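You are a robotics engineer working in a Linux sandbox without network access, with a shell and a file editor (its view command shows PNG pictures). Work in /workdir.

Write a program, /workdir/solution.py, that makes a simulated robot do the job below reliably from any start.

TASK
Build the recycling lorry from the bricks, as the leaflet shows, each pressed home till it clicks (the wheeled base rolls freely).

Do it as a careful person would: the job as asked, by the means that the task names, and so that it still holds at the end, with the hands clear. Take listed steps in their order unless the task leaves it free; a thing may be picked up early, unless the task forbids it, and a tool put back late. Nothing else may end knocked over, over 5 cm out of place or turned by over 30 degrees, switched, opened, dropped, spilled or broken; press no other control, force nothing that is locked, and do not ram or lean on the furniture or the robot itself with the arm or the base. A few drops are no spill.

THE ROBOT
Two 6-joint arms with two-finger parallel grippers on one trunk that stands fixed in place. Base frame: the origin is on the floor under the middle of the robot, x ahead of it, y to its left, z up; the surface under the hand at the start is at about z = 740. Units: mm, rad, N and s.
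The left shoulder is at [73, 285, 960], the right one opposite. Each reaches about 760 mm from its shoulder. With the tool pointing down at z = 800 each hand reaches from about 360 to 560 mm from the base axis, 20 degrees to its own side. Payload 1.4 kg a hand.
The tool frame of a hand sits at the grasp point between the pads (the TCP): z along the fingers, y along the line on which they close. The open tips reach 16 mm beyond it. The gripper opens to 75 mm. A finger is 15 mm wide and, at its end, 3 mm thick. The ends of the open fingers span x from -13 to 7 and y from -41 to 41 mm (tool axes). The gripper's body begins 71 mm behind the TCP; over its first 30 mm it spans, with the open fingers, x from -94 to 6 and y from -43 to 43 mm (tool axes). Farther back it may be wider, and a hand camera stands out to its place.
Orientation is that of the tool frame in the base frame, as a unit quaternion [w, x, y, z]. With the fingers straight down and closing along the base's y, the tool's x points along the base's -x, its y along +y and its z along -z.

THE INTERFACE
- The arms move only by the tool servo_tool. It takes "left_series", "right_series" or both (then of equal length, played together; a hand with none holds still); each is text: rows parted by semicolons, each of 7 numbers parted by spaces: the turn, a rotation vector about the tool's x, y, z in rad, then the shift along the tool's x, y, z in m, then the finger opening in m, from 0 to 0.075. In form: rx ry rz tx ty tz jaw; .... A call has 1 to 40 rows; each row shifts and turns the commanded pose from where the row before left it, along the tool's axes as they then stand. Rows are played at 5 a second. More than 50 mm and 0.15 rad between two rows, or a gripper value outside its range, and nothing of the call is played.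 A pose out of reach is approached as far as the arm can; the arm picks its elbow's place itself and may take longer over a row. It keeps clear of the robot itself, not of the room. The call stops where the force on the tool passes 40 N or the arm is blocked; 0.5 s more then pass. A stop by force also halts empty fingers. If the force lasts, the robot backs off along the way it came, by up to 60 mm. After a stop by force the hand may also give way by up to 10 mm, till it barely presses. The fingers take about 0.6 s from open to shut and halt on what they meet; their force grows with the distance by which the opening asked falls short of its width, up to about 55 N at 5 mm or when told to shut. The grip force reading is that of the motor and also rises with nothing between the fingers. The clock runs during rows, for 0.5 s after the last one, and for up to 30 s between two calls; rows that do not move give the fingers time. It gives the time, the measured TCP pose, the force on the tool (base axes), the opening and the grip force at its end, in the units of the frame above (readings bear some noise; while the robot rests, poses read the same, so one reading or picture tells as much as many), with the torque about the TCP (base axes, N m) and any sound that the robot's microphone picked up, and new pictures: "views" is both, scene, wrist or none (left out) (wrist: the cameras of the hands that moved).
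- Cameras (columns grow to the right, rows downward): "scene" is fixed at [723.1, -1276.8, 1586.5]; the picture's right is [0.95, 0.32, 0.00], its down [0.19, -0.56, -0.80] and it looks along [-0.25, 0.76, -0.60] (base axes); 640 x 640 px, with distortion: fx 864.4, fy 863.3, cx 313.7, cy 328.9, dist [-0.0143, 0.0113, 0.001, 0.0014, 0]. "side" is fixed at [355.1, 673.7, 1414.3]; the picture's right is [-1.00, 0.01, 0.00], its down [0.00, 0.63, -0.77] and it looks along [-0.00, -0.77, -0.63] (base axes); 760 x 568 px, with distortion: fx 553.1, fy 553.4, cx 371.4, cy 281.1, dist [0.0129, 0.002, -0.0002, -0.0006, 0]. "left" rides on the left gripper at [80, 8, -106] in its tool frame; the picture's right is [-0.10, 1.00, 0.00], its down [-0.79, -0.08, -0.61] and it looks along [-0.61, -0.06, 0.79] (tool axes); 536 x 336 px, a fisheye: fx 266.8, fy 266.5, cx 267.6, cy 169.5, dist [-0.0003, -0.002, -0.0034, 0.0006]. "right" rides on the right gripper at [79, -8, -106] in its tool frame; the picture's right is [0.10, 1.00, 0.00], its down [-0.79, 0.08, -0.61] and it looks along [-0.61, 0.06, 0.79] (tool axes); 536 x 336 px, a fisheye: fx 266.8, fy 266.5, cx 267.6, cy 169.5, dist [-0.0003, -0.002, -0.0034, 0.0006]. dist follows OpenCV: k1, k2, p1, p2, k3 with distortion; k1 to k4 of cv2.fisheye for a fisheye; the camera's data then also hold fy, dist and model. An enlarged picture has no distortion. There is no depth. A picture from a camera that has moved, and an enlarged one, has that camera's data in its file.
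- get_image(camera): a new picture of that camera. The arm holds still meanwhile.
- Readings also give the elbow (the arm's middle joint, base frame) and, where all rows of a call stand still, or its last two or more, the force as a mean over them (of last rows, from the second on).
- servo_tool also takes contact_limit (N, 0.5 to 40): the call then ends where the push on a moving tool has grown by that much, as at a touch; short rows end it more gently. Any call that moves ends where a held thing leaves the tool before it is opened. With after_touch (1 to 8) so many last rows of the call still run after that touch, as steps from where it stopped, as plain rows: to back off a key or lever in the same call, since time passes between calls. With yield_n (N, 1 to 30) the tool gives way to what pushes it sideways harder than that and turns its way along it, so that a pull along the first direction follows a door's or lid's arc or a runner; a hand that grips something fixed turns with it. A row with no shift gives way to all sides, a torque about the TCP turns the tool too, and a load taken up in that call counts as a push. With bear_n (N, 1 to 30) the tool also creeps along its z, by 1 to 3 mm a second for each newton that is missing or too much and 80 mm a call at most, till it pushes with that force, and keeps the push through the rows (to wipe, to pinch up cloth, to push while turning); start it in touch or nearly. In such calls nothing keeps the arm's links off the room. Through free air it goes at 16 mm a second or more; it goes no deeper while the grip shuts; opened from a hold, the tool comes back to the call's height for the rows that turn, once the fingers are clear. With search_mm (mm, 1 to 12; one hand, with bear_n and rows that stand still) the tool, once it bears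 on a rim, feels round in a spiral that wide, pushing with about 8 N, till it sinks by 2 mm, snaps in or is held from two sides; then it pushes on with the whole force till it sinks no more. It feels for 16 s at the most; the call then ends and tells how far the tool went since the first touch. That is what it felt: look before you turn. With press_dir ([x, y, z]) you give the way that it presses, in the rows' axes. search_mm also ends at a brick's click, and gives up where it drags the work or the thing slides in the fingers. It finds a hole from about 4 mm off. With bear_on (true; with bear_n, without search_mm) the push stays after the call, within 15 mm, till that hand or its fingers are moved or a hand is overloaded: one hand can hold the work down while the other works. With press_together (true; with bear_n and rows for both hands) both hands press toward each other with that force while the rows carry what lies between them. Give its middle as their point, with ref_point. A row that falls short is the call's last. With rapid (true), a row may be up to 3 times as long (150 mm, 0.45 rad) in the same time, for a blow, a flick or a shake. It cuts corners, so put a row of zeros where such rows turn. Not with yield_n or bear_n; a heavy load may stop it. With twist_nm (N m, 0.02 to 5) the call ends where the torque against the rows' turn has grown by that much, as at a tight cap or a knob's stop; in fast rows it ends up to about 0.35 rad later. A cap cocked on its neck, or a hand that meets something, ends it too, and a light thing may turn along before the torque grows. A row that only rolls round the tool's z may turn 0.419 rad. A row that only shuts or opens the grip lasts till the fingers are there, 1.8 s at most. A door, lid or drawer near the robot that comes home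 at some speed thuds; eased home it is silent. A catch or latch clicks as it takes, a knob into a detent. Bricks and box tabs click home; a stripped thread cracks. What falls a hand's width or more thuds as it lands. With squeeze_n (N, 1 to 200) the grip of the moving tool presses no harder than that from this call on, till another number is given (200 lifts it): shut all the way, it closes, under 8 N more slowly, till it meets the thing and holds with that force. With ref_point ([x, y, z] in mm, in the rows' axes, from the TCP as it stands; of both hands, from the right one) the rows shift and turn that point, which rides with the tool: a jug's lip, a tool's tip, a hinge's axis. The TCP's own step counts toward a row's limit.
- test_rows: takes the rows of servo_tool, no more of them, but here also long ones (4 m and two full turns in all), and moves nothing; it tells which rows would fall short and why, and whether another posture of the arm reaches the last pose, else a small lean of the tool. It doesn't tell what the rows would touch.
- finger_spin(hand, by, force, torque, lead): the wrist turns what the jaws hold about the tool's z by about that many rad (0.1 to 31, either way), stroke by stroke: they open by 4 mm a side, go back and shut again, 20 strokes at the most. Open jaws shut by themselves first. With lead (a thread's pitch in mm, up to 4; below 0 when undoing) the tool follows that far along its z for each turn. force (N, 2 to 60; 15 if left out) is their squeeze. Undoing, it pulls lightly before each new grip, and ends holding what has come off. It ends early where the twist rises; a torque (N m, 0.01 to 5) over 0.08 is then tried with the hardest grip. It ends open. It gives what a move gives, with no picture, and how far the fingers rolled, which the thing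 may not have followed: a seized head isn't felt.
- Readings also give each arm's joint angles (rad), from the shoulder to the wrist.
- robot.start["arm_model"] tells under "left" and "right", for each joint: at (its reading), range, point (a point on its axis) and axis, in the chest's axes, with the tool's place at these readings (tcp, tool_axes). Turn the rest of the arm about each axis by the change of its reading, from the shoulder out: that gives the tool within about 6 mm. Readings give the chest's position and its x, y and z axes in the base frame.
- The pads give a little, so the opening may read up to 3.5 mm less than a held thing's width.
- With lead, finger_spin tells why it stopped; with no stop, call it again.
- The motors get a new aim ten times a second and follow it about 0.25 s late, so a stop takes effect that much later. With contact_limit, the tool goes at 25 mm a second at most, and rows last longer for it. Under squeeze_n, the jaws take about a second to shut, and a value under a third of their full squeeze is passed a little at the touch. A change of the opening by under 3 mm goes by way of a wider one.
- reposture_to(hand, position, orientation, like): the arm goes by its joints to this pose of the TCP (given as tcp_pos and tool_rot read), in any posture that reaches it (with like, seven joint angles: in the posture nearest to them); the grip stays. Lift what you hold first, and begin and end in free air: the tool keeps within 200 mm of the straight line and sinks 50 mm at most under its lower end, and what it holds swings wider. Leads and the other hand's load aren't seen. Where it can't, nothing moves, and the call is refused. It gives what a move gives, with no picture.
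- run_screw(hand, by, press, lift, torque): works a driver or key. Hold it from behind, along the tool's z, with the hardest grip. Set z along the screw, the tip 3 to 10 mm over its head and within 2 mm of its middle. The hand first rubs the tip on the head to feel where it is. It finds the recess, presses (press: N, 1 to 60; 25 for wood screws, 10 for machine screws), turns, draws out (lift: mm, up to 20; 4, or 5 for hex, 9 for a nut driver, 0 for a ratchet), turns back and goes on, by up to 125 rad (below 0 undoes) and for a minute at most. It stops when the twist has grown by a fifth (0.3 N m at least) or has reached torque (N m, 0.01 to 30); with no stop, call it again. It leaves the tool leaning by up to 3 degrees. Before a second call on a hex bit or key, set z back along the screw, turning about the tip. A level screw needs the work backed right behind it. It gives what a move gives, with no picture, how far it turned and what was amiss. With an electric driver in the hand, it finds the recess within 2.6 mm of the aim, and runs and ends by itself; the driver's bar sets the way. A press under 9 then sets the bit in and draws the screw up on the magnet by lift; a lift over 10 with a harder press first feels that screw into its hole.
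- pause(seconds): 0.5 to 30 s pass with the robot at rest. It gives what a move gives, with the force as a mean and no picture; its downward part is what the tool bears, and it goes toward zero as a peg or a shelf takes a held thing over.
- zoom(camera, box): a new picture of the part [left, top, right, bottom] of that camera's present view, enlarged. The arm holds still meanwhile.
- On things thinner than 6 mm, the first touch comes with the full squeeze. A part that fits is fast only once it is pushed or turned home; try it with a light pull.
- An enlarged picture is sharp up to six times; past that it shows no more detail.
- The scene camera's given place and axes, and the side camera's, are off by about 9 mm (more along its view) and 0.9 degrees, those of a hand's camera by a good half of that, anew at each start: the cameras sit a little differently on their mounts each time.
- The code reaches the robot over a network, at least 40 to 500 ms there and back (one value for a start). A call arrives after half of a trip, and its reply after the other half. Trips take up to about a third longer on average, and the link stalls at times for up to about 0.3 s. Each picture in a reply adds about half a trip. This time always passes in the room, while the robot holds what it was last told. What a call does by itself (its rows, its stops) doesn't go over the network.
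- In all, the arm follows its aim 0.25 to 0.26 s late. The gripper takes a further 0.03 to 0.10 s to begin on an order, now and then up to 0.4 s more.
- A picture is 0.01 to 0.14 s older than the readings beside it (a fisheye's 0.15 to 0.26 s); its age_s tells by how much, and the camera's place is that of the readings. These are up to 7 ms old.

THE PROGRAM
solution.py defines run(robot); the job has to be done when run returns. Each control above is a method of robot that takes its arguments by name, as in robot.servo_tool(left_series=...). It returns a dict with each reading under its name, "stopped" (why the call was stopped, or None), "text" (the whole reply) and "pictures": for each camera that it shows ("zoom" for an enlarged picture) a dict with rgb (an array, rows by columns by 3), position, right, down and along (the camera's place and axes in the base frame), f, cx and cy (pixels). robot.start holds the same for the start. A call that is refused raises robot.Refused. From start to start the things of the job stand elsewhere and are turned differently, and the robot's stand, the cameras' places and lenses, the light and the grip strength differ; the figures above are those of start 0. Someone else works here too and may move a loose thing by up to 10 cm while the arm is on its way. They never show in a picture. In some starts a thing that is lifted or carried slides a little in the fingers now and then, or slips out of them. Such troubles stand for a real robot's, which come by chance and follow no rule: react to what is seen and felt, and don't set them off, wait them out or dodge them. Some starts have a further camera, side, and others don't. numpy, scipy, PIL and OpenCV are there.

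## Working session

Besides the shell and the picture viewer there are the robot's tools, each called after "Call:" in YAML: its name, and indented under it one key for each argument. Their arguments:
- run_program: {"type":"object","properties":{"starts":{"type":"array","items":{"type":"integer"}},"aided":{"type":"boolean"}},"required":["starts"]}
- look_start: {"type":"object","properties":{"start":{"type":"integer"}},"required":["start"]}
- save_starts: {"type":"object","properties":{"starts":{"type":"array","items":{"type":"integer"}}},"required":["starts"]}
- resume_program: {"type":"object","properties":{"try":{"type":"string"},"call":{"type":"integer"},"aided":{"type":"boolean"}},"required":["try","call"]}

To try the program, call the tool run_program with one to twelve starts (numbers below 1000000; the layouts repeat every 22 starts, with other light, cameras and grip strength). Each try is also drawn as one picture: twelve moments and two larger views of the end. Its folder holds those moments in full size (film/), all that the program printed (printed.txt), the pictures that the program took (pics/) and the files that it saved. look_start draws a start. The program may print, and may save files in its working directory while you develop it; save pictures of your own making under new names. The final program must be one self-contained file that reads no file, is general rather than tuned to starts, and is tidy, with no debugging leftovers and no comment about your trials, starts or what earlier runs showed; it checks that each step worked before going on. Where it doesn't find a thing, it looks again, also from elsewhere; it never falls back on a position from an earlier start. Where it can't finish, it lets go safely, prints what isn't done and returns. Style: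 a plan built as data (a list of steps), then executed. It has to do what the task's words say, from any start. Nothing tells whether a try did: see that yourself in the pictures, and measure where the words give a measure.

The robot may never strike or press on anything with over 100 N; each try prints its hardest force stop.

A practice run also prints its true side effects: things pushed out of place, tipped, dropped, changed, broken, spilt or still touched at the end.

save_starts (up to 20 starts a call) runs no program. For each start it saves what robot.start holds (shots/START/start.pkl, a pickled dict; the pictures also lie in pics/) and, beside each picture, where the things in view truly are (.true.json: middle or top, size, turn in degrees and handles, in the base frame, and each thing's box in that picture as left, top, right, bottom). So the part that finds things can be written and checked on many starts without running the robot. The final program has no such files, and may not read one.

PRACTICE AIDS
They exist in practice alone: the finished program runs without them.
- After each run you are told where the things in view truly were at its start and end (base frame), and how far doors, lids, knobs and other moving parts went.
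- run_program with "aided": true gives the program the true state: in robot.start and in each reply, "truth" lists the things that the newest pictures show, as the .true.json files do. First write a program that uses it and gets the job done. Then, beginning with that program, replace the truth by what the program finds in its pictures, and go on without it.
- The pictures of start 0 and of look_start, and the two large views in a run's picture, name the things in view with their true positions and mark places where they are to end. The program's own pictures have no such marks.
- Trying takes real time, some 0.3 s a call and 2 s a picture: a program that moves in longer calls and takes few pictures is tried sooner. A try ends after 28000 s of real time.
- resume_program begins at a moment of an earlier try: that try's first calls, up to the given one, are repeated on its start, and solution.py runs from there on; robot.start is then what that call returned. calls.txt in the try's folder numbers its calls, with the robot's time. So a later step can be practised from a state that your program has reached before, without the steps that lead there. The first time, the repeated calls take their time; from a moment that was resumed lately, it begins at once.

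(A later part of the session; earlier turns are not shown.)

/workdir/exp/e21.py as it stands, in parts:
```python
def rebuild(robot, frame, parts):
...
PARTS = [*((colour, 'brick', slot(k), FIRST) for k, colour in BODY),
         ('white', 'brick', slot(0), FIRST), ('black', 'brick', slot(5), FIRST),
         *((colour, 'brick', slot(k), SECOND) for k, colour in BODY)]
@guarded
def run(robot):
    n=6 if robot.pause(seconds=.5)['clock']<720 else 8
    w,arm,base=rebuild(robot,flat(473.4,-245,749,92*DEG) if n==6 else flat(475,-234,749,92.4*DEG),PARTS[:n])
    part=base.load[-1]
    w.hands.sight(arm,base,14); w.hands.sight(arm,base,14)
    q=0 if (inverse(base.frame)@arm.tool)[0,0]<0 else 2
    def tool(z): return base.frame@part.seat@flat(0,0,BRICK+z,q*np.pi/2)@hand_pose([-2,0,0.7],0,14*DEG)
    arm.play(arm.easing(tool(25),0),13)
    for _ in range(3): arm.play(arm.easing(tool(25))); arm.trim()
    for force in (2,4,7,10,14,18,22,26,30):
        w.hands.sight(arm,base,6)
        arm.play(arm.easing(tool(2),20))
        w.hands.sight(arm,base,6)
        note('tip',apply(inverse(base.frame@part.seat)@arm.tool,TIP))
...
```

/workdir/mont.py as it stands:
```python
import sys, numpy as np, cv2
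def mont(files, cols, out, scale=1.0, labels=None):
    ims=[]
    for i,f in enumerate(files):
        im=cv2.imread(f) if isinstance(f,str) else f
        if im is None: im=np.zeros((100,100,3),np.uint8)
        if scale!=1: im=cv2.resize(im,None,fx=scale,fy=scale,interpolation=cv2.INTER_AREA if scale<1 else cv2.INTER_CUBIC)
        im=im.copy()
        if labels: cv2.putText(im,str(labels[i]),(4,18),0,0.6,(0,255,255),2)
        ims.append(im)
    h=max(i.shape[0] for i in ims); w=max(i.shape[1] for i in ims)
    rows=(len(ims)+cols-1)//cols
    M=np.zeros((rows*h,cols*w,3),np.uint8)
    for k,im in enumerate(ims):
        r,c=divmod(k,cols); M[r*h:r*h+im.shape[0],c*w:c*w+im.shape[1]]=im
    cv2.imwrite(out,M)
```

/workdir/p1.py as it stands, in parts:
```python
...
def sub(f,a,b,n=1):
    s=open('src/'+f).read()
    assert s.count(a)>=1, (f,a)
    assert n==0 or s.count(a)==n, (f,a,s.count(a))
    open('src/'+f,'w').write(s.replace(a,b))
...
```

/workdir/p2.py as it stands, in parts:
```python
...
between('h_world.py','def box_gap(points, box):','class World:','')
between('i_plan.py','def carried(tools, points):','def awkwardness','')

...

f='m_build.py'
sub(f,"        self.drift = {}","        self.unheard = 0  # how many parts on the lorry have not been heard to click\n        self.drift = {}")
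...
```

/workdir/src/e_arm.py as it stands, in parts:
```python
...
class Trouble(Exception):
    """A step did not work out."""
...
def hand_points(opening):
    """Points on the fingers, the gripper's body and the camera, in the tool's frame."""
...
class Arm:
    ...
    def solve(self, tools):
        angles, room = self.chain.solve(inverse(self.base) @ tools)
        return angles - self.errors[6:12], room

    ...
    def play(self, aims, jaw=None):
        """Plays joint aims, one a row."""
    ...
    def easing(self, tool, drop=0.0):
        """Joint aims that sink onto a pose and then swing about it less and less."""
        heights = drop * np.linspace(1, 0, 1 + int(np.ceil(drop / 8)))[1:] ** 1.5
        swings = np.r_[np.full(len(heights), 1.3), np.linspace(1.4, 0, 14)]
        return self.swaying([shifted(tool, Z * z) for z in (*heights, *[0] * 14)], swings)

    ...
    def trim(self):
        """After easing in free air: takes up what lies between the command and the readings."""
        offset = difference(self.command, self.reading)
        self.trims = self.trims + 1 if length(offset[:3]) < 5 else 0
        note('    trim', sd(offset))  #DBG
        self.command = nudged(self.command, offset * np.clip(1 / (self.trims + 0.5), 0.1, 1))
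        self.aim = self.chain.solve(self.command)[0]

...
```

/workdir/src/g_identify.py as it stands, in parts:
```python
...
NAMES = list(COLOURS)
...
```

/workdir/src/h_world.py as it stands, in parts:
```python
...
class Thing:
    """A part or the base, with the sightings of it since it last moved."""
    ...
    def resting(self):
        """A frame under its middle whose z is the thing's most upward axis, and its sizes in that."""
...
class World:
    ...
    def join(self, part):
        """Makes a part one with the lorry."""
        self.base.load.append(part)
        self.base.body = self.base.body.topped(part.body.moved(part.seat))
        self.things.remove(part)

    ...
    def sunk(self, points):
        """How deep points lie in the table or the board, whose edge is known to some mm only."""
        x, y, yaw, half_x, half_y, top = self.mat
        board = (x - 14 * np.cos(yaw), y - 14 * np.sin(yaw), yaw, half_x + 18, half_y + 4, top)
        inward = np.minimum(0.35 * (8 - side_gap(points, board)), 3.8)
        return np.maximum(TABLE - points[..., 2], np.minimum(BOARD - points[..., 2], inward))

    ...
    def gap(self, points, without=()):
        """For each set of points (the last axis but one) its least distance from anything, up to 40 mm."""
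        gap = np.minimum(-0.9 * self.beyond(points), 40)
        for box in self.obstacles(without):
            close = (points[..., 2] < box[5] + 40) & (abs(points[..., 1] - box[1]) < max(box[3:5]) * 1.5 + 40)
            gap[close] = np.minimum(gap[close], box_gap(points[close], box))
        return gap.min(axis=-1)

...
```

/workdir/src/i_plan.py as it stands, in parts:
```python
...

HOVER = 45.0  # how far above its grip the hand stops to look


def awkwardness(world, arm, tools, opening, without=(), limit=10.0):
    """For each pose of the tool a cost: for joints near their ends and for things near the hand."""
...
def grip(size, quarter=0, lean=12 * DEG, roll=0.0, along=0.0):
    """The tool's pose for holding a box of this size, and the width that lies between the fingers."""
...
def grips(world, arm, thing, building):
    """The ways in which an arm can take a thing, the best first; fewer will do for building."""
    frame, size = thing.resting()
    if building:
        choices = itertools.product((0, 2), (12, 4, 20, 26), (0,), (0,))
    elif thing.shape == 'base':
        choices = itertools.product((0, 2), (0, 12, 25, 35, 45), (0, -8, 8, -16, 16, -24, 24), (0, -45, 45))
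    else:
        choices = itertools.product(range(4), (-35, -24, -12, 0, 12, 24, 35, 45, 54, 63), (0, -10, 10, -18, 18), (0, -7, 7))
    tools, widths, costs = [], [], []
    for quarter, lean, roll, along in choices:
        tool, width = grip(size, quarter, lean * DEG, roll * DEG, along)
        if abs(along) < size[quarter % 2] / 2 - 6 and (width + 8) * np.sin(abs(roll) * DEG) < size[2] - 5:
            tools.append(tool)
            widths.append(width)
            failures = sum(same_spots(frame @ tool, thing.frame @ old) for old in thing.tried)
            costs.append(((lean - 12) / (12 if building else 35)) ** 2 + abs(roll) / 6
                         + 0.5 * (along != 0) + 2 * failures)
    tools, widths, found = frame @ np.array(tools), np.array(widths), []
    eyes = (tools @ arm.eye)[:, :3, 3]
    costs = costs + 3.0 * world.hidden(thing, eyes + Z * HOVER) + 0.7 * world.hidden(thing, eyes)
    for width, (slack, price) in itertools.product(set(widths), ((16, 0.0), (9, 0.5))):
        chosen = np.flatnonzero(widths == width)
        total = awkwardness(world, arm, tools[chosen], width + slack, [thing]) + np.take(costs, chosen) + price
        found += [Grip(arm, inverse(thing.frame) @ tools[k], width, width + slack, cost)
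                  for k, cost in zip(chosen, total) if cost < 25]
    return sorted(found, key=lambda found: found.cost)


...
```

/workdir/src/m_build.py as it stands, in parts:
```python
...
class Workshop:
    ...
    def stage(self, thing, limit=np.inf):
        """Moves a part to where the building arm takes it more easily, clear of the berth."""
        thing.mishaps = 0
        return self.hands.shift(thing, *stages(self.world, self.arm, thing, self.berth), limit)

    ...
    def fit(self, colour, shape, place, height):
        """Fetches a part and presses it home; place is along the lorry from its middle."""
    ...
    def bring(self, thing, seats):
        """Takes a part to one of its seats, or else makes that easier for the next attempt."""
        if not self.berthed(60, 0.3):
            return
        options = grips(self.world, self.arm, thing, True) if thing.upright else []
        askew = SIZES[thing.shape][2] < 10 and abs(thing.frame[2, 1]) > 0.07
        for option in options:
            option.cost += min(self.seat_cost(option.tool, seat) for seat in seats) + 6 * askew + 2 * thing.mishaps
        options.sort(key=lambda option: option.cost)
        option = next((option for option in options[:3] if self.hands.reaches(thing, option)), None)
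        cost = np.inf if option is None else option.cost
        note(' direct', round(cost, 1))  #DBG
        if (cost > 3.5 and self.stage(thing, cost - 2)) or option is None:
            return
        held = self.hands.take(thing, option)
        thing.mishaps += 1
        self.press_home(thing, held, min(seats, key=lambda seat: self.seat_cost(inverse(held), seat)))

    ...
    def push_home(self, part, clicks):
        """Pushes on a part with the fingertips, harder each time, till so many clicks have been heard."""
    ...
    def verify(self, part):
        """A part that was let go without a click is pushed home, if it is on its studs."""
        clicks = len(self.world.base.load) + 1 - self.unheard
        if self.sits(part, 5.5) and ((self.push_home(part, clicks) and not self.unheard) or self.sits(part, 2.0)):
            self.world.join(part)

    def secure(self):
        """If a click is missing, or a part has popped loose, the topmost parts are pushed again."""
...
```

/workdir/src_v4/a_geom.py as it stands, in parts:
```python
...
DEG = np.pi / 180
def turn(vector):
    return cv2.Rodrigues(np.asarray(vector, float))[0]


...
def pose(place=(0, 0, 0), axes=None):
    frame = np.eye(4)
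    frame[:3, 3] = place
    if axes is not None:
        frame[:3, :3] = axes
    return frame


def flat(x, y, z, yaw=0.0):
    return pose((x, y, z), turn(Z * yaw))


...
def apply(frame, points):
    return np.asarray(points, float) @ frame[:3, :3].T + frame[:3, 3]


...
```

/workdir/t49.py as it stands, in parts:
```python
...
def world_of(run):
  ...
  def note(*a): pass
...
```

```bash
cd /workdir; grep -v shift /tmp/a.txt; python3 - <<'E'
import json,glob
for n in range(22):
    T={}
    for f in glob.glob(f'shots/{n}/pics/*.true.json'):
        for t in json.load(open(f))['things']: T[tuple(t['centre'])]=t
    s=[f"{t['name'].split()[0][:3]}{t['name'].split()[-1][:2]}({t['centre'][0]:.0f},{t['centre'][1]:.0f},{t['centre'][2]:.0f} y{t['yaw']:.0f} t{t['tilt']})" for t in T.values() if (t['centre'][0]>600 and (t['tilt']>3 or t['centre'][0]>645)) or t['centre'][0]<235]
    print(n,' '.join(s))
E
grep "grey tile" runs/025_start120/log.txt | grep "study\|thing" | cut -c1-130 | sed 's/  */ /g' | grep "\[6[0-9][0-9]"
```

```text
025_start110 right [ 384.02 -205.86   -0.02  133.08  395.4   749.  ]
   the grey tile [ 216. -331.  744.] 19 direct inf right grip 2.6 put 0.0 w 48.0 64.0 lean/roll [24.  0.]
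025_start123 right [485.5 -96.5   0.  132.  394.  749. ]
   the light blue brick [588.  90. 749.] 0 direct inf right grip 5.8 put 0.0 w 32.0 41.0 lean/roll [-33. -18.]
   the blue brick [510. 180. 749.] 0 direct inf right grip 3.9 put 0.0 w 32.0 48.0 lean/roll [-44.  10.]
   the white brick [534. 111. 749.] 0 direct inf right grip 2.6 put 0.0 w 48.0 64.0 lean/roll [-44.  10.]
   the black brick [576. 268. 749.] 0 direct inf left grip 0.1 put 7.9 w 32.0 48.0 lean/roll [-24.  -0.]
   the red brick [483. 349. 740.] 0 direct inf left grip 0.0 put 7.9 w 48.0 64.0 lean/roll [-12.   0.]
   the green brick [633.  20. 744.] 18 direct inf right grip 7.6 put 0.6 w 48.0 64.0 lean/roll [-61.  10.]
   the green brick [305. 303. 745.] 10 direct inf right grip 3.3 put 0.0 w 32.0 48.0 lean/roll [-44. -10.]
025_start131 right [ 391.5 -200.5    0.   130.   394.   749. ]
025_start128 right [ 493.55 -100.07    0.01  133.91  394.38  749.  ]
025_start124 right [397.46 -98.33   0.02 132.15 394.11 749.  ]
0 greti(220,-564,748 y108 t12)
1 whibr(671,-41,761 y-126 t0) greti(603,-609,749 y-38 t13)
2 
3 whibr(663,-4,761 y3 t0)
4 redbr(220,86,756 y-90 t17) orabr(216,-64,756 y77 t10) greti(216,-574,743 y39 t0)
5 
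6 
7 blabr(658,252,761 y-58 t0) blubr(646,183,761 y-42 t0)
8 
9 grebr(616,206,759 y90 t18)
10 
11 blubr(220,17,757 y-137 t11) redbr(225,-452,757 y109 t15) blabr(227,-78,758 y-136 t14)
12 
13 grebr(648,15,756 y90 t18)
14 blabr(220,289,756 y-109 t16) grebr(220,174,757 y-61 t12)
15 
16 
17 
18 
19 
20 
21 redbr(201,-211,752 y-89 t0) ligbr(224,121,758 y-164 t13)
[0] thing grey tile 1 86 [637.7 -65.5 750.9] yaw 168.2 up [24.8 0.4] [inf]
```

```bash
cd /workdir; grep -n "study\|look from" runs/025_start120/log.txt | grep -B6 -A3 "tile" | grep "look from\|tile\|plate" | cut -c1-150 | sed 's/  */ /g' | head -40; python3 - <<'E'
import cv2,json,numpy as np
from mont import *
out=[]
for n in (10,):
  for c in ('scene','side'):
    try: j=json.load(open(f'shots/{n}/pics/000_{c}.json'))
    except: continue
    im=cv2.imread(f'shots/{n}/pics/000_{c}.png'); R=np.c_[j['right'],j['down'],j['along']]; p=(np.array([645,-65,750])-j['position'])@R
    u=j['f']*p[:2]/p[2]+[j['cx'],j['cy']]
    out.append(cv2.resize(cv2.getRectSubPix(im,(100,100),tuple(map(float,u))),None,fx=4,fy=4,interpolation=cv2.INTER_CUBIC))
cv2.imwrite('v/a.png',np.hstack(out))
E
```

```text
11:[0] study 0.64 plate white 0.92 174 1.0 True [342.5 -35.6 736.5] yaw 119.4 up [-11.8 2.2] [0.39 0.31]
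14:[0] look from right [ 377.2 -356.5 975.7] yaw 164.9 up [0.4 0.2]
15:[0] study 1.35 tile grey 0.91 89 1.0 True [ 456. -382.7 751. ] yaw 47.9 up [0.3 0.2] [0.15 6.19]
21:[0] study 0.9 tile grey 0.66 50 1.0 False [ 579.2 -398.2 751.2] yaw 93.3 up [0.3 0.1] [1.1 2.64]
37:[0] study 0.68 tile grey 0.83 77 0.75 True [ 581. -379. 748.7] yaw 96.9 up [-0.7 -0.3] [0.37 5.57]
40:[0] look from right [ 417.2 -479. 972.6] yaw 164.8 up [16.4 -4.6]
41:[0] study 1.4 tile grey 0.85 80 1.0 True [ 464.9 -374. 752.2] yaw 53.1 up [-0.2 -0.6] [0.51 2.68]
43:[0] study 1.06 tile grey 0.8 62 1.0 True [ 487.8 -452.1 753.1] yaw 172.0 up [ 0.1 -0.2] [0.95 3.43]
44:[0] study 1.0 tile grey 0.68 54 1.0 False [ 590.1 -379.7 752.7] yaw 98.0 up [-0.4 -0.1] [0.61 2.11]
48:[0] look from right [327.8 58.4 979.1] yaw -164.9 up [17.1 5.4]
52:[0] study 0.94 tile grey 0.64 47 1.0 False [365.1 178.9 721.9] yaw 2.9 up [ 4.9 -5.5] [0.21 8.51]
54:[0] study 0.85 tile grey 0.64 47 1.0 False [365.1 108.3 722.2] yaw 3.2 up [ 5.4 -5.7] [0.15 7.22]
58:[0] look from left [461. 199.9 978.6] yaw -135.4 up [12.5 12.1]
75:[0] look from left [458.9 136.4 977.5] yaw -164.9 up [16.8 4.3]
81:[0] look from right [ 330.5 -481.7 978.1] yaw 164.5 up [ 0.2 -0.1]
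82:[0] study 1.16 tile grey 0.75 64 1.0 True [ 485.8 -451. 750.5] yaw 172.4 up [ 0.2 -0.2] [0.68 2.73]
89:[0] study 0.49 tile grey 0.64 47 1.0 False [ 366.6 -584.6 712.3] yaw -0.9 up [4.9 3.7] [8.52 2.31]
91:[0] look from right [ 505.9 -420.3 981.5] yaw 165.1 up [17.1 -4.4]
92:[0] study 1.11 tile grey 0.9 68 1.0 True [ 590.8 -379.7 751.9] yaw 98.4 up [-0.1 -0. ] [0.5 2.23]
94:[0] look from right [ 382.9 -418. 973.5] yaw -165.2 up [-0. 0.3]
95:[0] study 1.36 tile grey 0.82 76 1.0 True [ 464. -374.7 750.3] yaw 53.1 up [ 0.4 -0.5] [0.18 3.48]
96:[0] study 1.2 tile grey 0.8 61 1.0 True [ 487.5 -452.6 750. ] yaw 172.1 up [ 0.4 -0.2] [0.3 2.78]
99:[0] study 0.87 tile grey 0.8 56 1.0 True [ 588.3 -380. 750.7] yaw 98.3 up [ 0.3 -0.2] [0.78 2.47]
102:[0] look from right [ 459.7 -182.7 980.1] yaw -135.0 up [12.5 12. ]
104:[0] study 0.63 plate white 0.9 150 1.0 True [335.7 -15.7 750.5] yaw 124.1 up [-13.4 -0.6] [1.52 0.66]
106:[0] study 0.44 tile grey 0.89 86 1.0 True [638. -65.6 751.4] yaw 168.3 up [24.8 0.1] [1.03 0.28]
108:[0] look from left [367.1 21.8 976.8] yaw 164.7 up [16.4 -4.7]
117:[0] study 0.53 tile grey 0.72 60 1.0 True [ 462.3 -374.7 749.9] yaw 53.1 up [ 0.3 -0. ] [1.47 6.49]
```

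View /workdir/v/a.png

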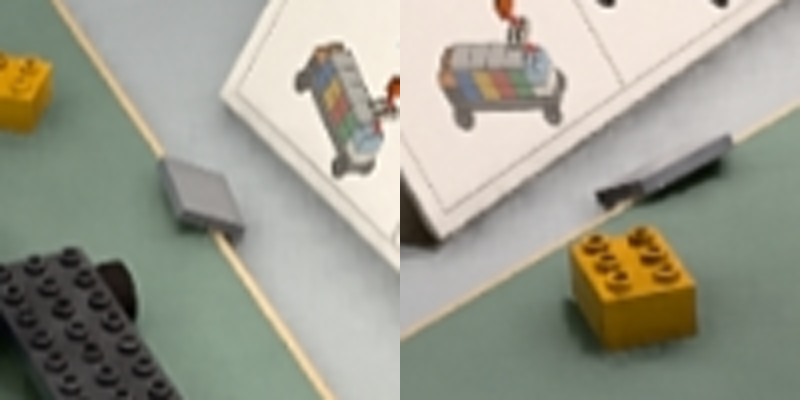

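```bash
cd /workdir; cat > t50.py <<'E'
from t49 import *
w=world_of('025_start120'); W=w.world
t=[t for t in W.things if t.shape=='tile' and t.frame[0,3]>630][0]
frame,size=t.resting()
for arm in W.arms:
    rows=[]
    for q,lean,al in itertools.product(range(4),(24,35,45,54,63,70),(0,-7,7,-11)):
        tool,width=grip(size,q,lean*DEG,0,al); T=frame@tool
        a,room=arm.solve(T); pts=apply(T,hand_points(width+9))
        if room>-.1: rows.append((q,lean,al,round(room,2),a.round(2),round(float(W.gap(pts,[t])),1),round(W.sunk(pts).max(),1),pts[W.sunk(pts).argmax()].round(),round(float(awkwardness(W,arm,T[None],width+9,[t])[0]),1)))
    print(arm.side); [print(*r) for r in rows[:14]]
print(arm.chain.limits)
E
python3 t50.py
```

```text
left
2 70 -11 -0.08 [0.61 1.45 0.44 0.5  1.82 0.38] 17.4 -2.7 [636. -33. 752.] inf
right
2 63 -7 0.01 [0.48 1.4  0.46 0.76 2.01 0.5 ] 25.3 -1.4 [639. -34. 750.] inf
2 63 -11 0.05 [0.48 1.36 0.53 0.73 2.01 0.5 ] 28.8 -3.1 [635. -33. 752.] 2.8
2 70 0 0.2 [0.49 1.25 0.83 0.42 2.07 0.45] 9.2 0.7 [645. -38. 747.] 0.5
2 70 -7 0.23 [0.5  1.22 0.89 0.4  2.07 0.46] 14.0 -1.0 [639. -34. 750.] 0.2
2 70 7 0.16 [0.48 1.29 0.77 0.44 2.07 0.45] 5.9 -0.3 [642. -95. 749.] 0.8
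2 70 -11 0.24 [0.5  1.2  0.92 0.39 2.08 0.47] 17.4 -2.7 [636. -33. 752.] 0.2
[[-2.58  3.02]
 [-1.54  2.06]
 [ 0.03  3.05]
 [-1.54  1.54]
 [ 0.03  3.11]
 [-2.06  2.06]]
```

```bash
cd /workdir; python3 - <<'E'
from p1 import *
sub('i_plan.py',"        choices = itertools.product(range(4), (-35, -24, -12, 0, 12, 24, 35, 45, 54, 63), (0, -10, 10, -18, 18), (0, -7, 7))",
"        choices = itertools.product(range(4), LEANS, (0, -10, 10, -18, 18), (0, -7, 7))")
sub('i_plan.py',"HOVER = 45.0  # how far above its grip the hand stops to look\n","HOVER = 45.0  # how far above its grip the hand stops to look\nLEANS = (-35, -24, -12, 0, 12, 24, 35, 45, 52, 58, 64, 70)  # degrees from a part's own upright\n")
sub('m_build.py','''        if (cost > 3.5 and self.stage(thing, cost - 2)) or option is None:
            return
''','''        if cost > 3.5 and self.stage(thing, cost - 2):
            return
        if option is None:
            thing.lost = True
            raise Trouble(f'no way was found to take {thing}')
''')
s=open('exp/e21.py').read()
s=s[:s.index('@guarded')]+'''@guarded
def run(robot):
    w,arm,base=rebuild(robot,flat(473.4,-245,749,92*DEG),PARTS[:5]); W=w.world
    w.link.clicks=5; w.berth=base.frame
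    t=Thing('brick',base.frame@pose([-80,0,32])); t.misfits[NAMES.index('black')]=-9; t.seat=pose([-80,0,32]); W.things.append(t)
    for _ in range(2): arm.play(arm.easing(arm.aimed)); arm.trim()
    w.verify(t); w.secure(); note('verified',t in base.load,w.link.clicks)
    for f in (flat(554.6,-535,749,130.9*DEG),pose([369.5,-447.4,748.3],turn(Y*-15.2*DEG)@turn(Z*36.8*DEG))):
        t=Thing('tile',f); W.things.append(t)
    w.fit('grey','tile',-80.,51.2)
    w.fit('grey','tile',-48.,51.2)
    w.link.clicks-=1
    w.push_home(base.load[-1],99)
'''
open('exp/e22.py','w').write(s)
E
python3 t49.py 025_start120 025_start123 | grep -v shift; ./build.sh exp/e22.py
```

```text
025_start120 right [ 503.37 -196.52    0.01  133.41  395.09  749.  ]
   the grey tile [638. -66. 751.] 26 direct inf right grip 3.2 put 2.2 w 48.0 64.0 lean/roll [-70.  -0.]
025_start123 right [485.5 -96.5   0.  132.  394.  749. ]
   the light blue brick [588.  90. 749.] 0 direct inf right grip 5.8 put 0.0 w 32.0 41.0 lean/roll [-33. -18.]
   the blue brick [510. 180. 749.] 0 direct inf right grip 3.9 put 0.0 w 32.0 48.0 lean/roll [-44.  10.]
   the white brick [534. 111. 749.] 0 direct inf right grip 2.6 put 0.0 w 48.0 64.0 lean/roll [-44.  10.]
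   the black brick [576. 268. 749.] 0 direct inf left grip 0.1 put 7.9 w 32.0 48.0 lean/roll [-24.  -0.]
   the red brick [483. 349. 740.] 0 direct inf left grip 0.0 put 7.9 w 32.0 48.0 lean/roll [-12.   0.]
   the green brick [633.  20. 744.] 18 direct inf right grip 6.9 put 0.6 w 48.0 64.0 lean/roll [-57.  10.]
   the green brick [305. 303. 745.] 10 direct inf right grip 3.3 put 0.0 w 32.0 48.0 lean/roll [-44. -10.]
2271 solution.py
```

Call:
resume_program:
  try: "025_start119"
  call: 426

```text
start 119: the program ran to its end; ended at 836 s after 120 calls; force stops 0; side effects: none; picture: runs/029_start119/film.png
truly, at the start (base frame, mm): dark grey wheeled base middle [585.0, -222.0, 767.0], turned -89.0 degrees; blue two-by-three brick middle [403.0, -19.0, 760.0], turned -43.0 degrees; yellow two-by-three brick middle [429.0, -236.0, 761.0], turned -111.0 degrees; red two-by-three brick middle [425.0, -143.0, 761.0], turned -123.0 degrees; green two-by-three brick middle [616.0, 206.0, 759.0], turned 90.0 degrees; black two-by-three brick middle [435.0, -76.0, 761.0], turned -175.0 degrees; white two-by-three brick middle [383.0, 208.0, 756.0], turned 41.0 degrees; blue two-by-three brick middle [625.0, 41.0, 761.0], turned -132.0 degrees; yellow two-by-three brick middle [504.0, -247.0, 761.0], turned -167.0 degrees; red two-by-three brick middle [526.0, 255.0, 752.0], turned -153.0 degrees; green two-by-three brick middle [477.0, 86.0, 761.0], turned -163.0 degrees; orange two-by-three sloped brick middle [563.0, -455.0, 761.0], turned -79.0 degrees; light blue two-by-three brick middle [378.0, 54.0, 758.0], turned -119.0 degrees; grey two-by-three building tile middle [380.0, -446.0, 750.0], turned -55.0 degrees; grey two-by-three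 building tile middle [566.0, -534.0, 752.0], turned -139.0 degrees; grey two-by-three building tile middle [370.0, -521.0, 748.0], turned -23.0 degrees
truly, at the end (base frame, mm): dark grey wheeled base middle [485.0, -233.0, 767.0], turned -88.0 degrees; blue two-by-three brick middle [487.0, -281.0, 793.0], turned 2.0 degrees; yellow two-by-three brick middle [486.0, -249.0, 793.0], turned 2.0 degrees; red two-by-three brick middle [485.0, -217.0, 793.0], turned 2.0 degrees; green two-by-three brick middle [616.0, 206.0, 758.0], turned 90.0 degrees; black two-by-three brick middle [488.0, -313.0, 793.0], turned -178.0 degrees; white two-by-three brick middle [482.0, -153.0, 793.0], turned 2.0 degrees; blue two-by-three brick middle [625.0, 41.0, 761.0], turned -132.0 degrees; yellow two-by-three brick middle [466.0, -544.0, 761.0], turned 60.0 degrees; red two-by-three brick middle [526.0, 255.0, 752.0], turned -153.0 degrees; green two-by-three brick middle [483.0, -185.0, 793.0], turned -178.0 degrees; orange two-by-three sloped brick middle [563.0, -455.0, 761.0], turned -79.0 degrees; light blue two-by-three brick middle [378.0, 54.0, 758.0], turned -119.0 degrees; grey two-by-three building tile middle [488.0, -313.0, 803.0], turned 2.0 degrees; grey two-by-three building tile middle [487.0, -281.0, 803.0], turned -178.0 degrees; grey two-by-three building tile middle [370.0, -521.0, 748.0], turned -23.0 degrees
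```

```bash
cd /workdir; ls runs | tail -8; wc -l src/*; cat runs/029_start119/log.txt | cut -c1-170 | head -120
```

```text
025_start120
025_start123
025_start124
025_start128
025_start131
027_start119
028_start119
029_start119
    97 src/a_geom.py
   118 src/b_shapes.py
   203 src/c_view.py
    69 src/d_chain.py
   282 src/e_arm.py
    90 src/f_spot.py
   116 src/g_identify.py
   250 src/h_world.py
   179 src/i_plan.py
   192 src/j_survey.py
   211 src/k_handle.py
   177 src/l_seat.py
   224 src/m_build.py
    38 src/z_main.py
  2246 total
[0]     trim [-1.21 -0.95 -1.59] [ 0.4 -0.1  0.1]
[0]     trim [-1.48 -0.11 -0.87] [ 0.1 -0.  -0. ]
[0]     slots [   0. -232. -176. -218. -248. -276. -132.] 366
[1]   sight 14 0.88 [-3.63 -0.51  0.87] [ 0.1  0.  -0.4]
[2]   sight 5 0.81 [0.24 0.15 0.56] [ 0.9 -0.2  0.4]
[2]   sits [0.24 0.15 0.56] [ 0.9 -0.2  0.4]
[2]     slots [   0. -251. -147. -220. -254. -292. -117.] 371
[3]   sight 14 0.89 [0.13 0.47 0.31] [ 0.2 -0.1 -0.1]
[3]     slots [   0. -261. -197. -226. -257. -310. -129.] 377
[4]   sight 6 0.88 [ 1.21  0.28 -0.43] [-0.4  0.2  0.3]
[4]   tip [-0.79 -1.88 27.35]
[4]     robot: ['heard: click']
[4]   thumbed the black brick 23 6 6
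[4]     slots [   0. -277. -177. -226. -270. -325. -103.] 390
[5]   sight 14 0.89 [ 0.62 -0.23  0.47] [ 0.2  0.  -0. ]
[5] verified True 6
[5] ===== grey tile -80.0 51.2 [ 369.5 -447.4  748.3] yaw 37.8 up [-15.   0.] cpu 3 wall 43
[5]  direct 15.0
[5]  shift with right 9.0 9.4 width 48.0 64.0 tool z [ 0.21 -0.   -0.98]
[6]   sight 14 0.92 [-2.85 -0.95  2.77] [-0.7  0.1 -1.4]
[7]   watch 0.88 [0.05 0.98 0.38] [-0.1 -0.3  0.1]
[7]   at grip [2.28 0.28 1.4 ] force [-0.3  0.9 -0.3]
[8]   held 0.69 [-0.6   0.19  1.09] [-0.3 -0.5  0.2] opening 46.7
[8]   put 0.0 [406.  -6. 749.] yaw 120.0 up [0. 0.]
[8]  direct 0.0
[9]   sight 14 0.81 [-2.66 -3.98  0.28] [-1.  -0.8 -2. ]
[10]   watch 0.7 [-0.4   2.33 -0.2 ] [-0.2  0.5 -0.1]
[10]   at grip [ 2.76  0.29 -0.02] force [-1.8 -2.1  3.1]
[11]   watch 0.78 [ 0.75 -0.01 -0.71] [-0.1 -0.3 -0.1]
[11]   at grip [-1.81 -3.09  1.18] force [ 0.1 -0.2  1.2]
[12]   watch 0.8 [ 0.68 -0.3  -0.27] [ 0.  -0.1  0.1]
[12]   at grip [ 0.58 -0.35  1.03] force [-0.5  0.7  3.8]
[13]   held 0.91 [ 0.31 -0.02  0.07] [-0.5  1.   0.5] opening 46.7
[13]   tips [-1.22  0.02  1.7 ] lean 12
[13]     slots [   0. -404. -427. -403. -378. -437. -495.] 667
[14]     cmp 0.84 0.77 held [-0.02  0.01  0.03] [-0.  -0.2  0. ] lorry [ 1.45 -0.97 -0.86] [-0.9  0.2  0. ]
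[14]     trim [-1.35 -1.28 -1.54] [ 0.4 -0.   0.1]
[15]     cmp 0.9 0.78 held [-0.05  0.01  0.08] [ 0.  -0.2  0. ] lorry [1.4  2.15 0.82] [0.4 0.2 0. ]
[16]     cmp 0.93 0.8 held [-0.02  0.02  0.1 ] [ 0.  -0.1 -0. ] lorry [-0.06  0.37 -1.19] [ 0.1 -0.3  0.2]
[16]   peck [0.99 1.02 4.6 ] [ 0.5  0.1 -0.2] level [1.03 1.02] rolled 0.2 drift [0. 0. 0.] [0. 0. 0.] F [ 2.6 -0.4  5.3]
[17]     cmp 0.93 0.79 held [-0.03  0.03  0.06] [ 0. -0. -0.] lorry [-0.35  0.35 -1.31] [ 0.  -0.1 -0.1]
[17]   peck [0.45 0.44 4.18] [0.1 0.  0.2] level [0.11 0.41] rolled -0.3 drift [0.36 0.36 0.  ] [ 0.2  0.  -0.1] F [-1.2 -1.2  3.2]
[18]     cmp 0.92 0.81 held [-0.03  0.01  0.01] [ 0.  0. -0.] lorry [0.75 0.33 1.5 ] [-0.1 -0.4  0. ]
[18]   pressed 35 0 False [-0.32  0.11  0.61] [0.2 0.4 0.1] F [ 4.1 -1.   0.8]
[19]     cmp 0.9 0.81 held [-0.08  0.01  0.03] [-0.1 -0.4  0.1] lorry [ 0.09 -0.02 -0.28] [ 0.  -1.1  0. ]
[19]   pressed 35 11 False [-0.48  0.14  0.63] [0.1 1.1 0.2] F [-3.2  0.5  1.3]
[19]     slots [   0. -540. -568. -549. -532. -587. -684.] 864
[20]   sight 6 0.82 [-1.98 -2.64 -0.25] [ 0.1 -0.  -0.2]
[20]   DONE home False 6 off berth [-0.11 -1.93 -0.83] [-0.6  0.3 -0.6]
[20]     slots [   0. -192. -268. -214. -245. -198. -256.] 360
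[21]   sight 14 0.87 [-2.5  -0.72  0.51] [ 0.2 -0.4 -0.1]
[22]   sight 5 0.84 [0.82 0.25 0.51] [-0.1  1.   0.3]
[22]   sits [0.82 0.25 0.51] [-0.1  1.   0.3]
[22]     slots [   0. -203. -208. -231. -248. -198. -238.] 358
[23]   sight 14 0.91 [ 0.1   0.08 -0.08] [0.  0.  0.1]
[23]     slots [   0. -221. -199. -244. -254. -202. -195.] 366
[24]   sight 6 0.9 [0.97 1.36 0.25] [0.1 0.1 0. ]
[24]   tip [-1.4  -2.93 15.86]
[24]     robot: ['heard: click']
[24]   thumbed the grey tile 23 7 7
[24]     slots [   0. -251. -226. -238. -281. -186. -173.] 390
[25]   sight 14 0.89 [ 1.1  -0.48  0.72] [ 0.  -0.3  0.1]
[25] ===== grey tile -48.0 51.2 [ 554.6 -535.   749. ] yaw 130.9 up [0. 0.] cpu 9 wall 232
[25]  direct 0.7
[26]   sight 14 0.84 [-6.57  1.76  3.57] [-0.   1.  -1.1]
[27]   watch 0.76 [ 1.12  1.23 -0.83] [ 0.2  0.1 -0.3]
[27]   at grip [-1.18  1.21  1.11] force [ 4.5 -2.9  5. ]
[28]   held 0.85 [-0.14 -0.02  0.31] [0.1 0.2 0. ] opening 46.4
[28]   tips [1.48 0.03 2.11] lean -19
[28]     slots [   0. -188. -151. -263. -257. -229. -154.] 339
[29]     cmp 0.87 0.82 held [ 0.   -0.02 -0.1 ] [-0.  -0.3 -0. ] lorry [ 1.59 -0.49 -0.57] [-0.4  0.1  0.1]
[29]     trim [-0.88  1.32 -2.37] [-0.3 -0.1  0.2]
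[30]     cmp 0.9 0.76 held [ 0.03  0.02 -0.05] [-0.  -0.2 -0. ] lorry [-1.21  1.73  0.49] [ 0.4 -0.2 -0.2]
[31]     cmp 0.81 0.8 held [ 0.05 -0.01  0.02] [-0.  -0.2  0. ] lorry [ 1.47  0.34 -0.92] [-0.   0.   0.1]
[31]   peck [0.63 1.84 4.45] [ 0.4 -0.2 -0. ] level [0.75 1.86] rolled -0.0 drift [0. 0. 0.] [0. 0. 0.] F [-0.7 -0.7  4.4]
[32]     cmp 0.84 0.8 held [ 0.05 -0.02  0.02] [-0.  -0.1 -0. ] lorry [ 1.83  0.35 -0.87] [-0.1 -0.1 -0.1]
[32]   peck [0.33 0.9  4.5 ] [ 0.3 -0.1  0. ] level [0.39 0.91] rolled 0.4 drift [0.26 0.65 0.  ] [ 0.1 -0.1 -0. ] F [0.7 0.3 4. ]
[33]     cmp 0.83 0.81 held [0.05 0.01 0.02] [-0.  -0.1  0. ] lorry [-0.15  0.01 -2.25] [-0.   0.2  0.3]
[33]   pressed 35 0 False [0.52 0.89 4.52] [ 0.3 -0.3 -0.3] F [-0.3 -0.2  2. ]
[34]     cmp 0.84 0.81 held [ 0.04 -0.    0.02] [ 0.  -0.1  0. ] lorry [ 1.86 -0.61 -0.78] [-0.1 -0.1 -0. ]
[34]   peck [0.34 0.03 3.45] [0.2 0.  0. ] level [1.55 0.14] rolled 0.4 drift [0.4  0.97 0.  ] [ 0.3 -0.1 -0. ] F [0.4 0.9 2.9]
[35]     cmp 0.97 0.82 held [0.01 0.   0.04] [-0. -0. -0.] lorry [-0.06 -0.01  1.27] [-0.1  0.7  0. ]
[35]   pressed 35 0 False [0.41 0.04 0.5 ] [ 0.3 -0.7 -0. ] F [-3.2 -0.5  1. ]
[36]     cmp 0.96 0.83 held [ 0.14  0.   -0.13] [-0.   0.1 -0. ] lorry [-0.09  0.01  0.01] [-0.   1.2  0. ]
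[36]   pressed 35 11 False [0.64 0.04 0.12] [ 0.3 -1.8 -0. ] F [ 1.4 -0.2  2.2]
[36]     slots [   0. -222. -180. -235. -272. -233. -300.] 383
[37]   sight 6 0.86 [-0.52 -1.49  0.44] [ 0.1 -0.  -0.1]
[37]   DONE home False 7 off berth [ 6.56 -0.96  0.42] [ 0.  -0.2 -1. ]
[37]     slots [   0. -202. -178. -258. -277. -204. -269.] 360
[38]   sight 14 0.88 [-0.21 -0.51 -1.11] [-0.3 -0.1  0. ]
[39]   sight 5 0.95 [0.22 0.09 0.91] [ 0.2  1.  -0. ]
[39]   sits [0.22 0.09 0.91] [ 0.2  1.  -0. ]
[39]     slots [   0. -231. -190. -276. -282. -247. -277.] 396
[40]   sight 14 0.89 [0.29 0.29 0.09] [0.2 0.1 0.1]
[40]     slots [   0. -254. -239. -243. -307. -180. -207.] 393
[41]   sight 6 0.88 [0.72 1.22 0.56] [-0.   0.1 -0. ]
[41]   tip [ 0.5  -2.11 13.47]
[41]     robot: ['heard: click']
[41]   thumbed the grey tile 23 8 8
[41]     slots [   0. -247. -220. -221. -256. -187. -205.] 377
[42]   sight 14 0.89 [-0.43 -0.43  0.13] [ 0.1 -0.1 -0. ]
[42]     slots [   0. -364. -342. -267. -331. -310. -357.] 502
[43]   sight 14 0.85 [-0.24 -2.26  2.86] [-0.4 -0.6  0.1]
[43]     slots [   0. -333. -326. -275. -342. -297. -322.] 458
[44]   sight 6 0.84 [ 1.    2.55 -3.21] [0.3 0.5 0. ]
[44]   tip [-0.93 -2.58 15.8 ]
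[44]   thumbed the grey tile 23 7 99
[44]     slots [   0. -346. -351. -266. -313. -315. -382.] 505
[45]   sight 14 0.84 [ 1.49 -0.45  0.63] [-0.2 -0.5  0.1]
[45]     slots [   0. -326. -335. -270. -317. -301. -316.] 474
[46]   sight 6 0.85 [-0.77  0.63 -0.43] [ 0.2  0.5 -0.2]
[46]   tip [ 0.58 -0.97 13.37]
[46]   thumbed the grey tile 29 7 99
[46]     slots [   0. -359. -347. -256. -323. -308. -364.] 503
[47]   sight 14 0.85 [ 1.17 -0.64  0.21] [-0.2 -0.5  0.1]
[47]     slots [   0. -340. -348. -277. -363. -315. -335.] 495
[48]   sight 6 0.86 [-0.87  0.35 -0.2 ] [ 0.   0.4 -0.1]
[48]   tip [ 0.99 -1.64 13.3 ]
[48]   thumbed the grey tile 34 7 99
[48]     slots [   0. -367. -344. -259. -335. -308. -368.] 503
```

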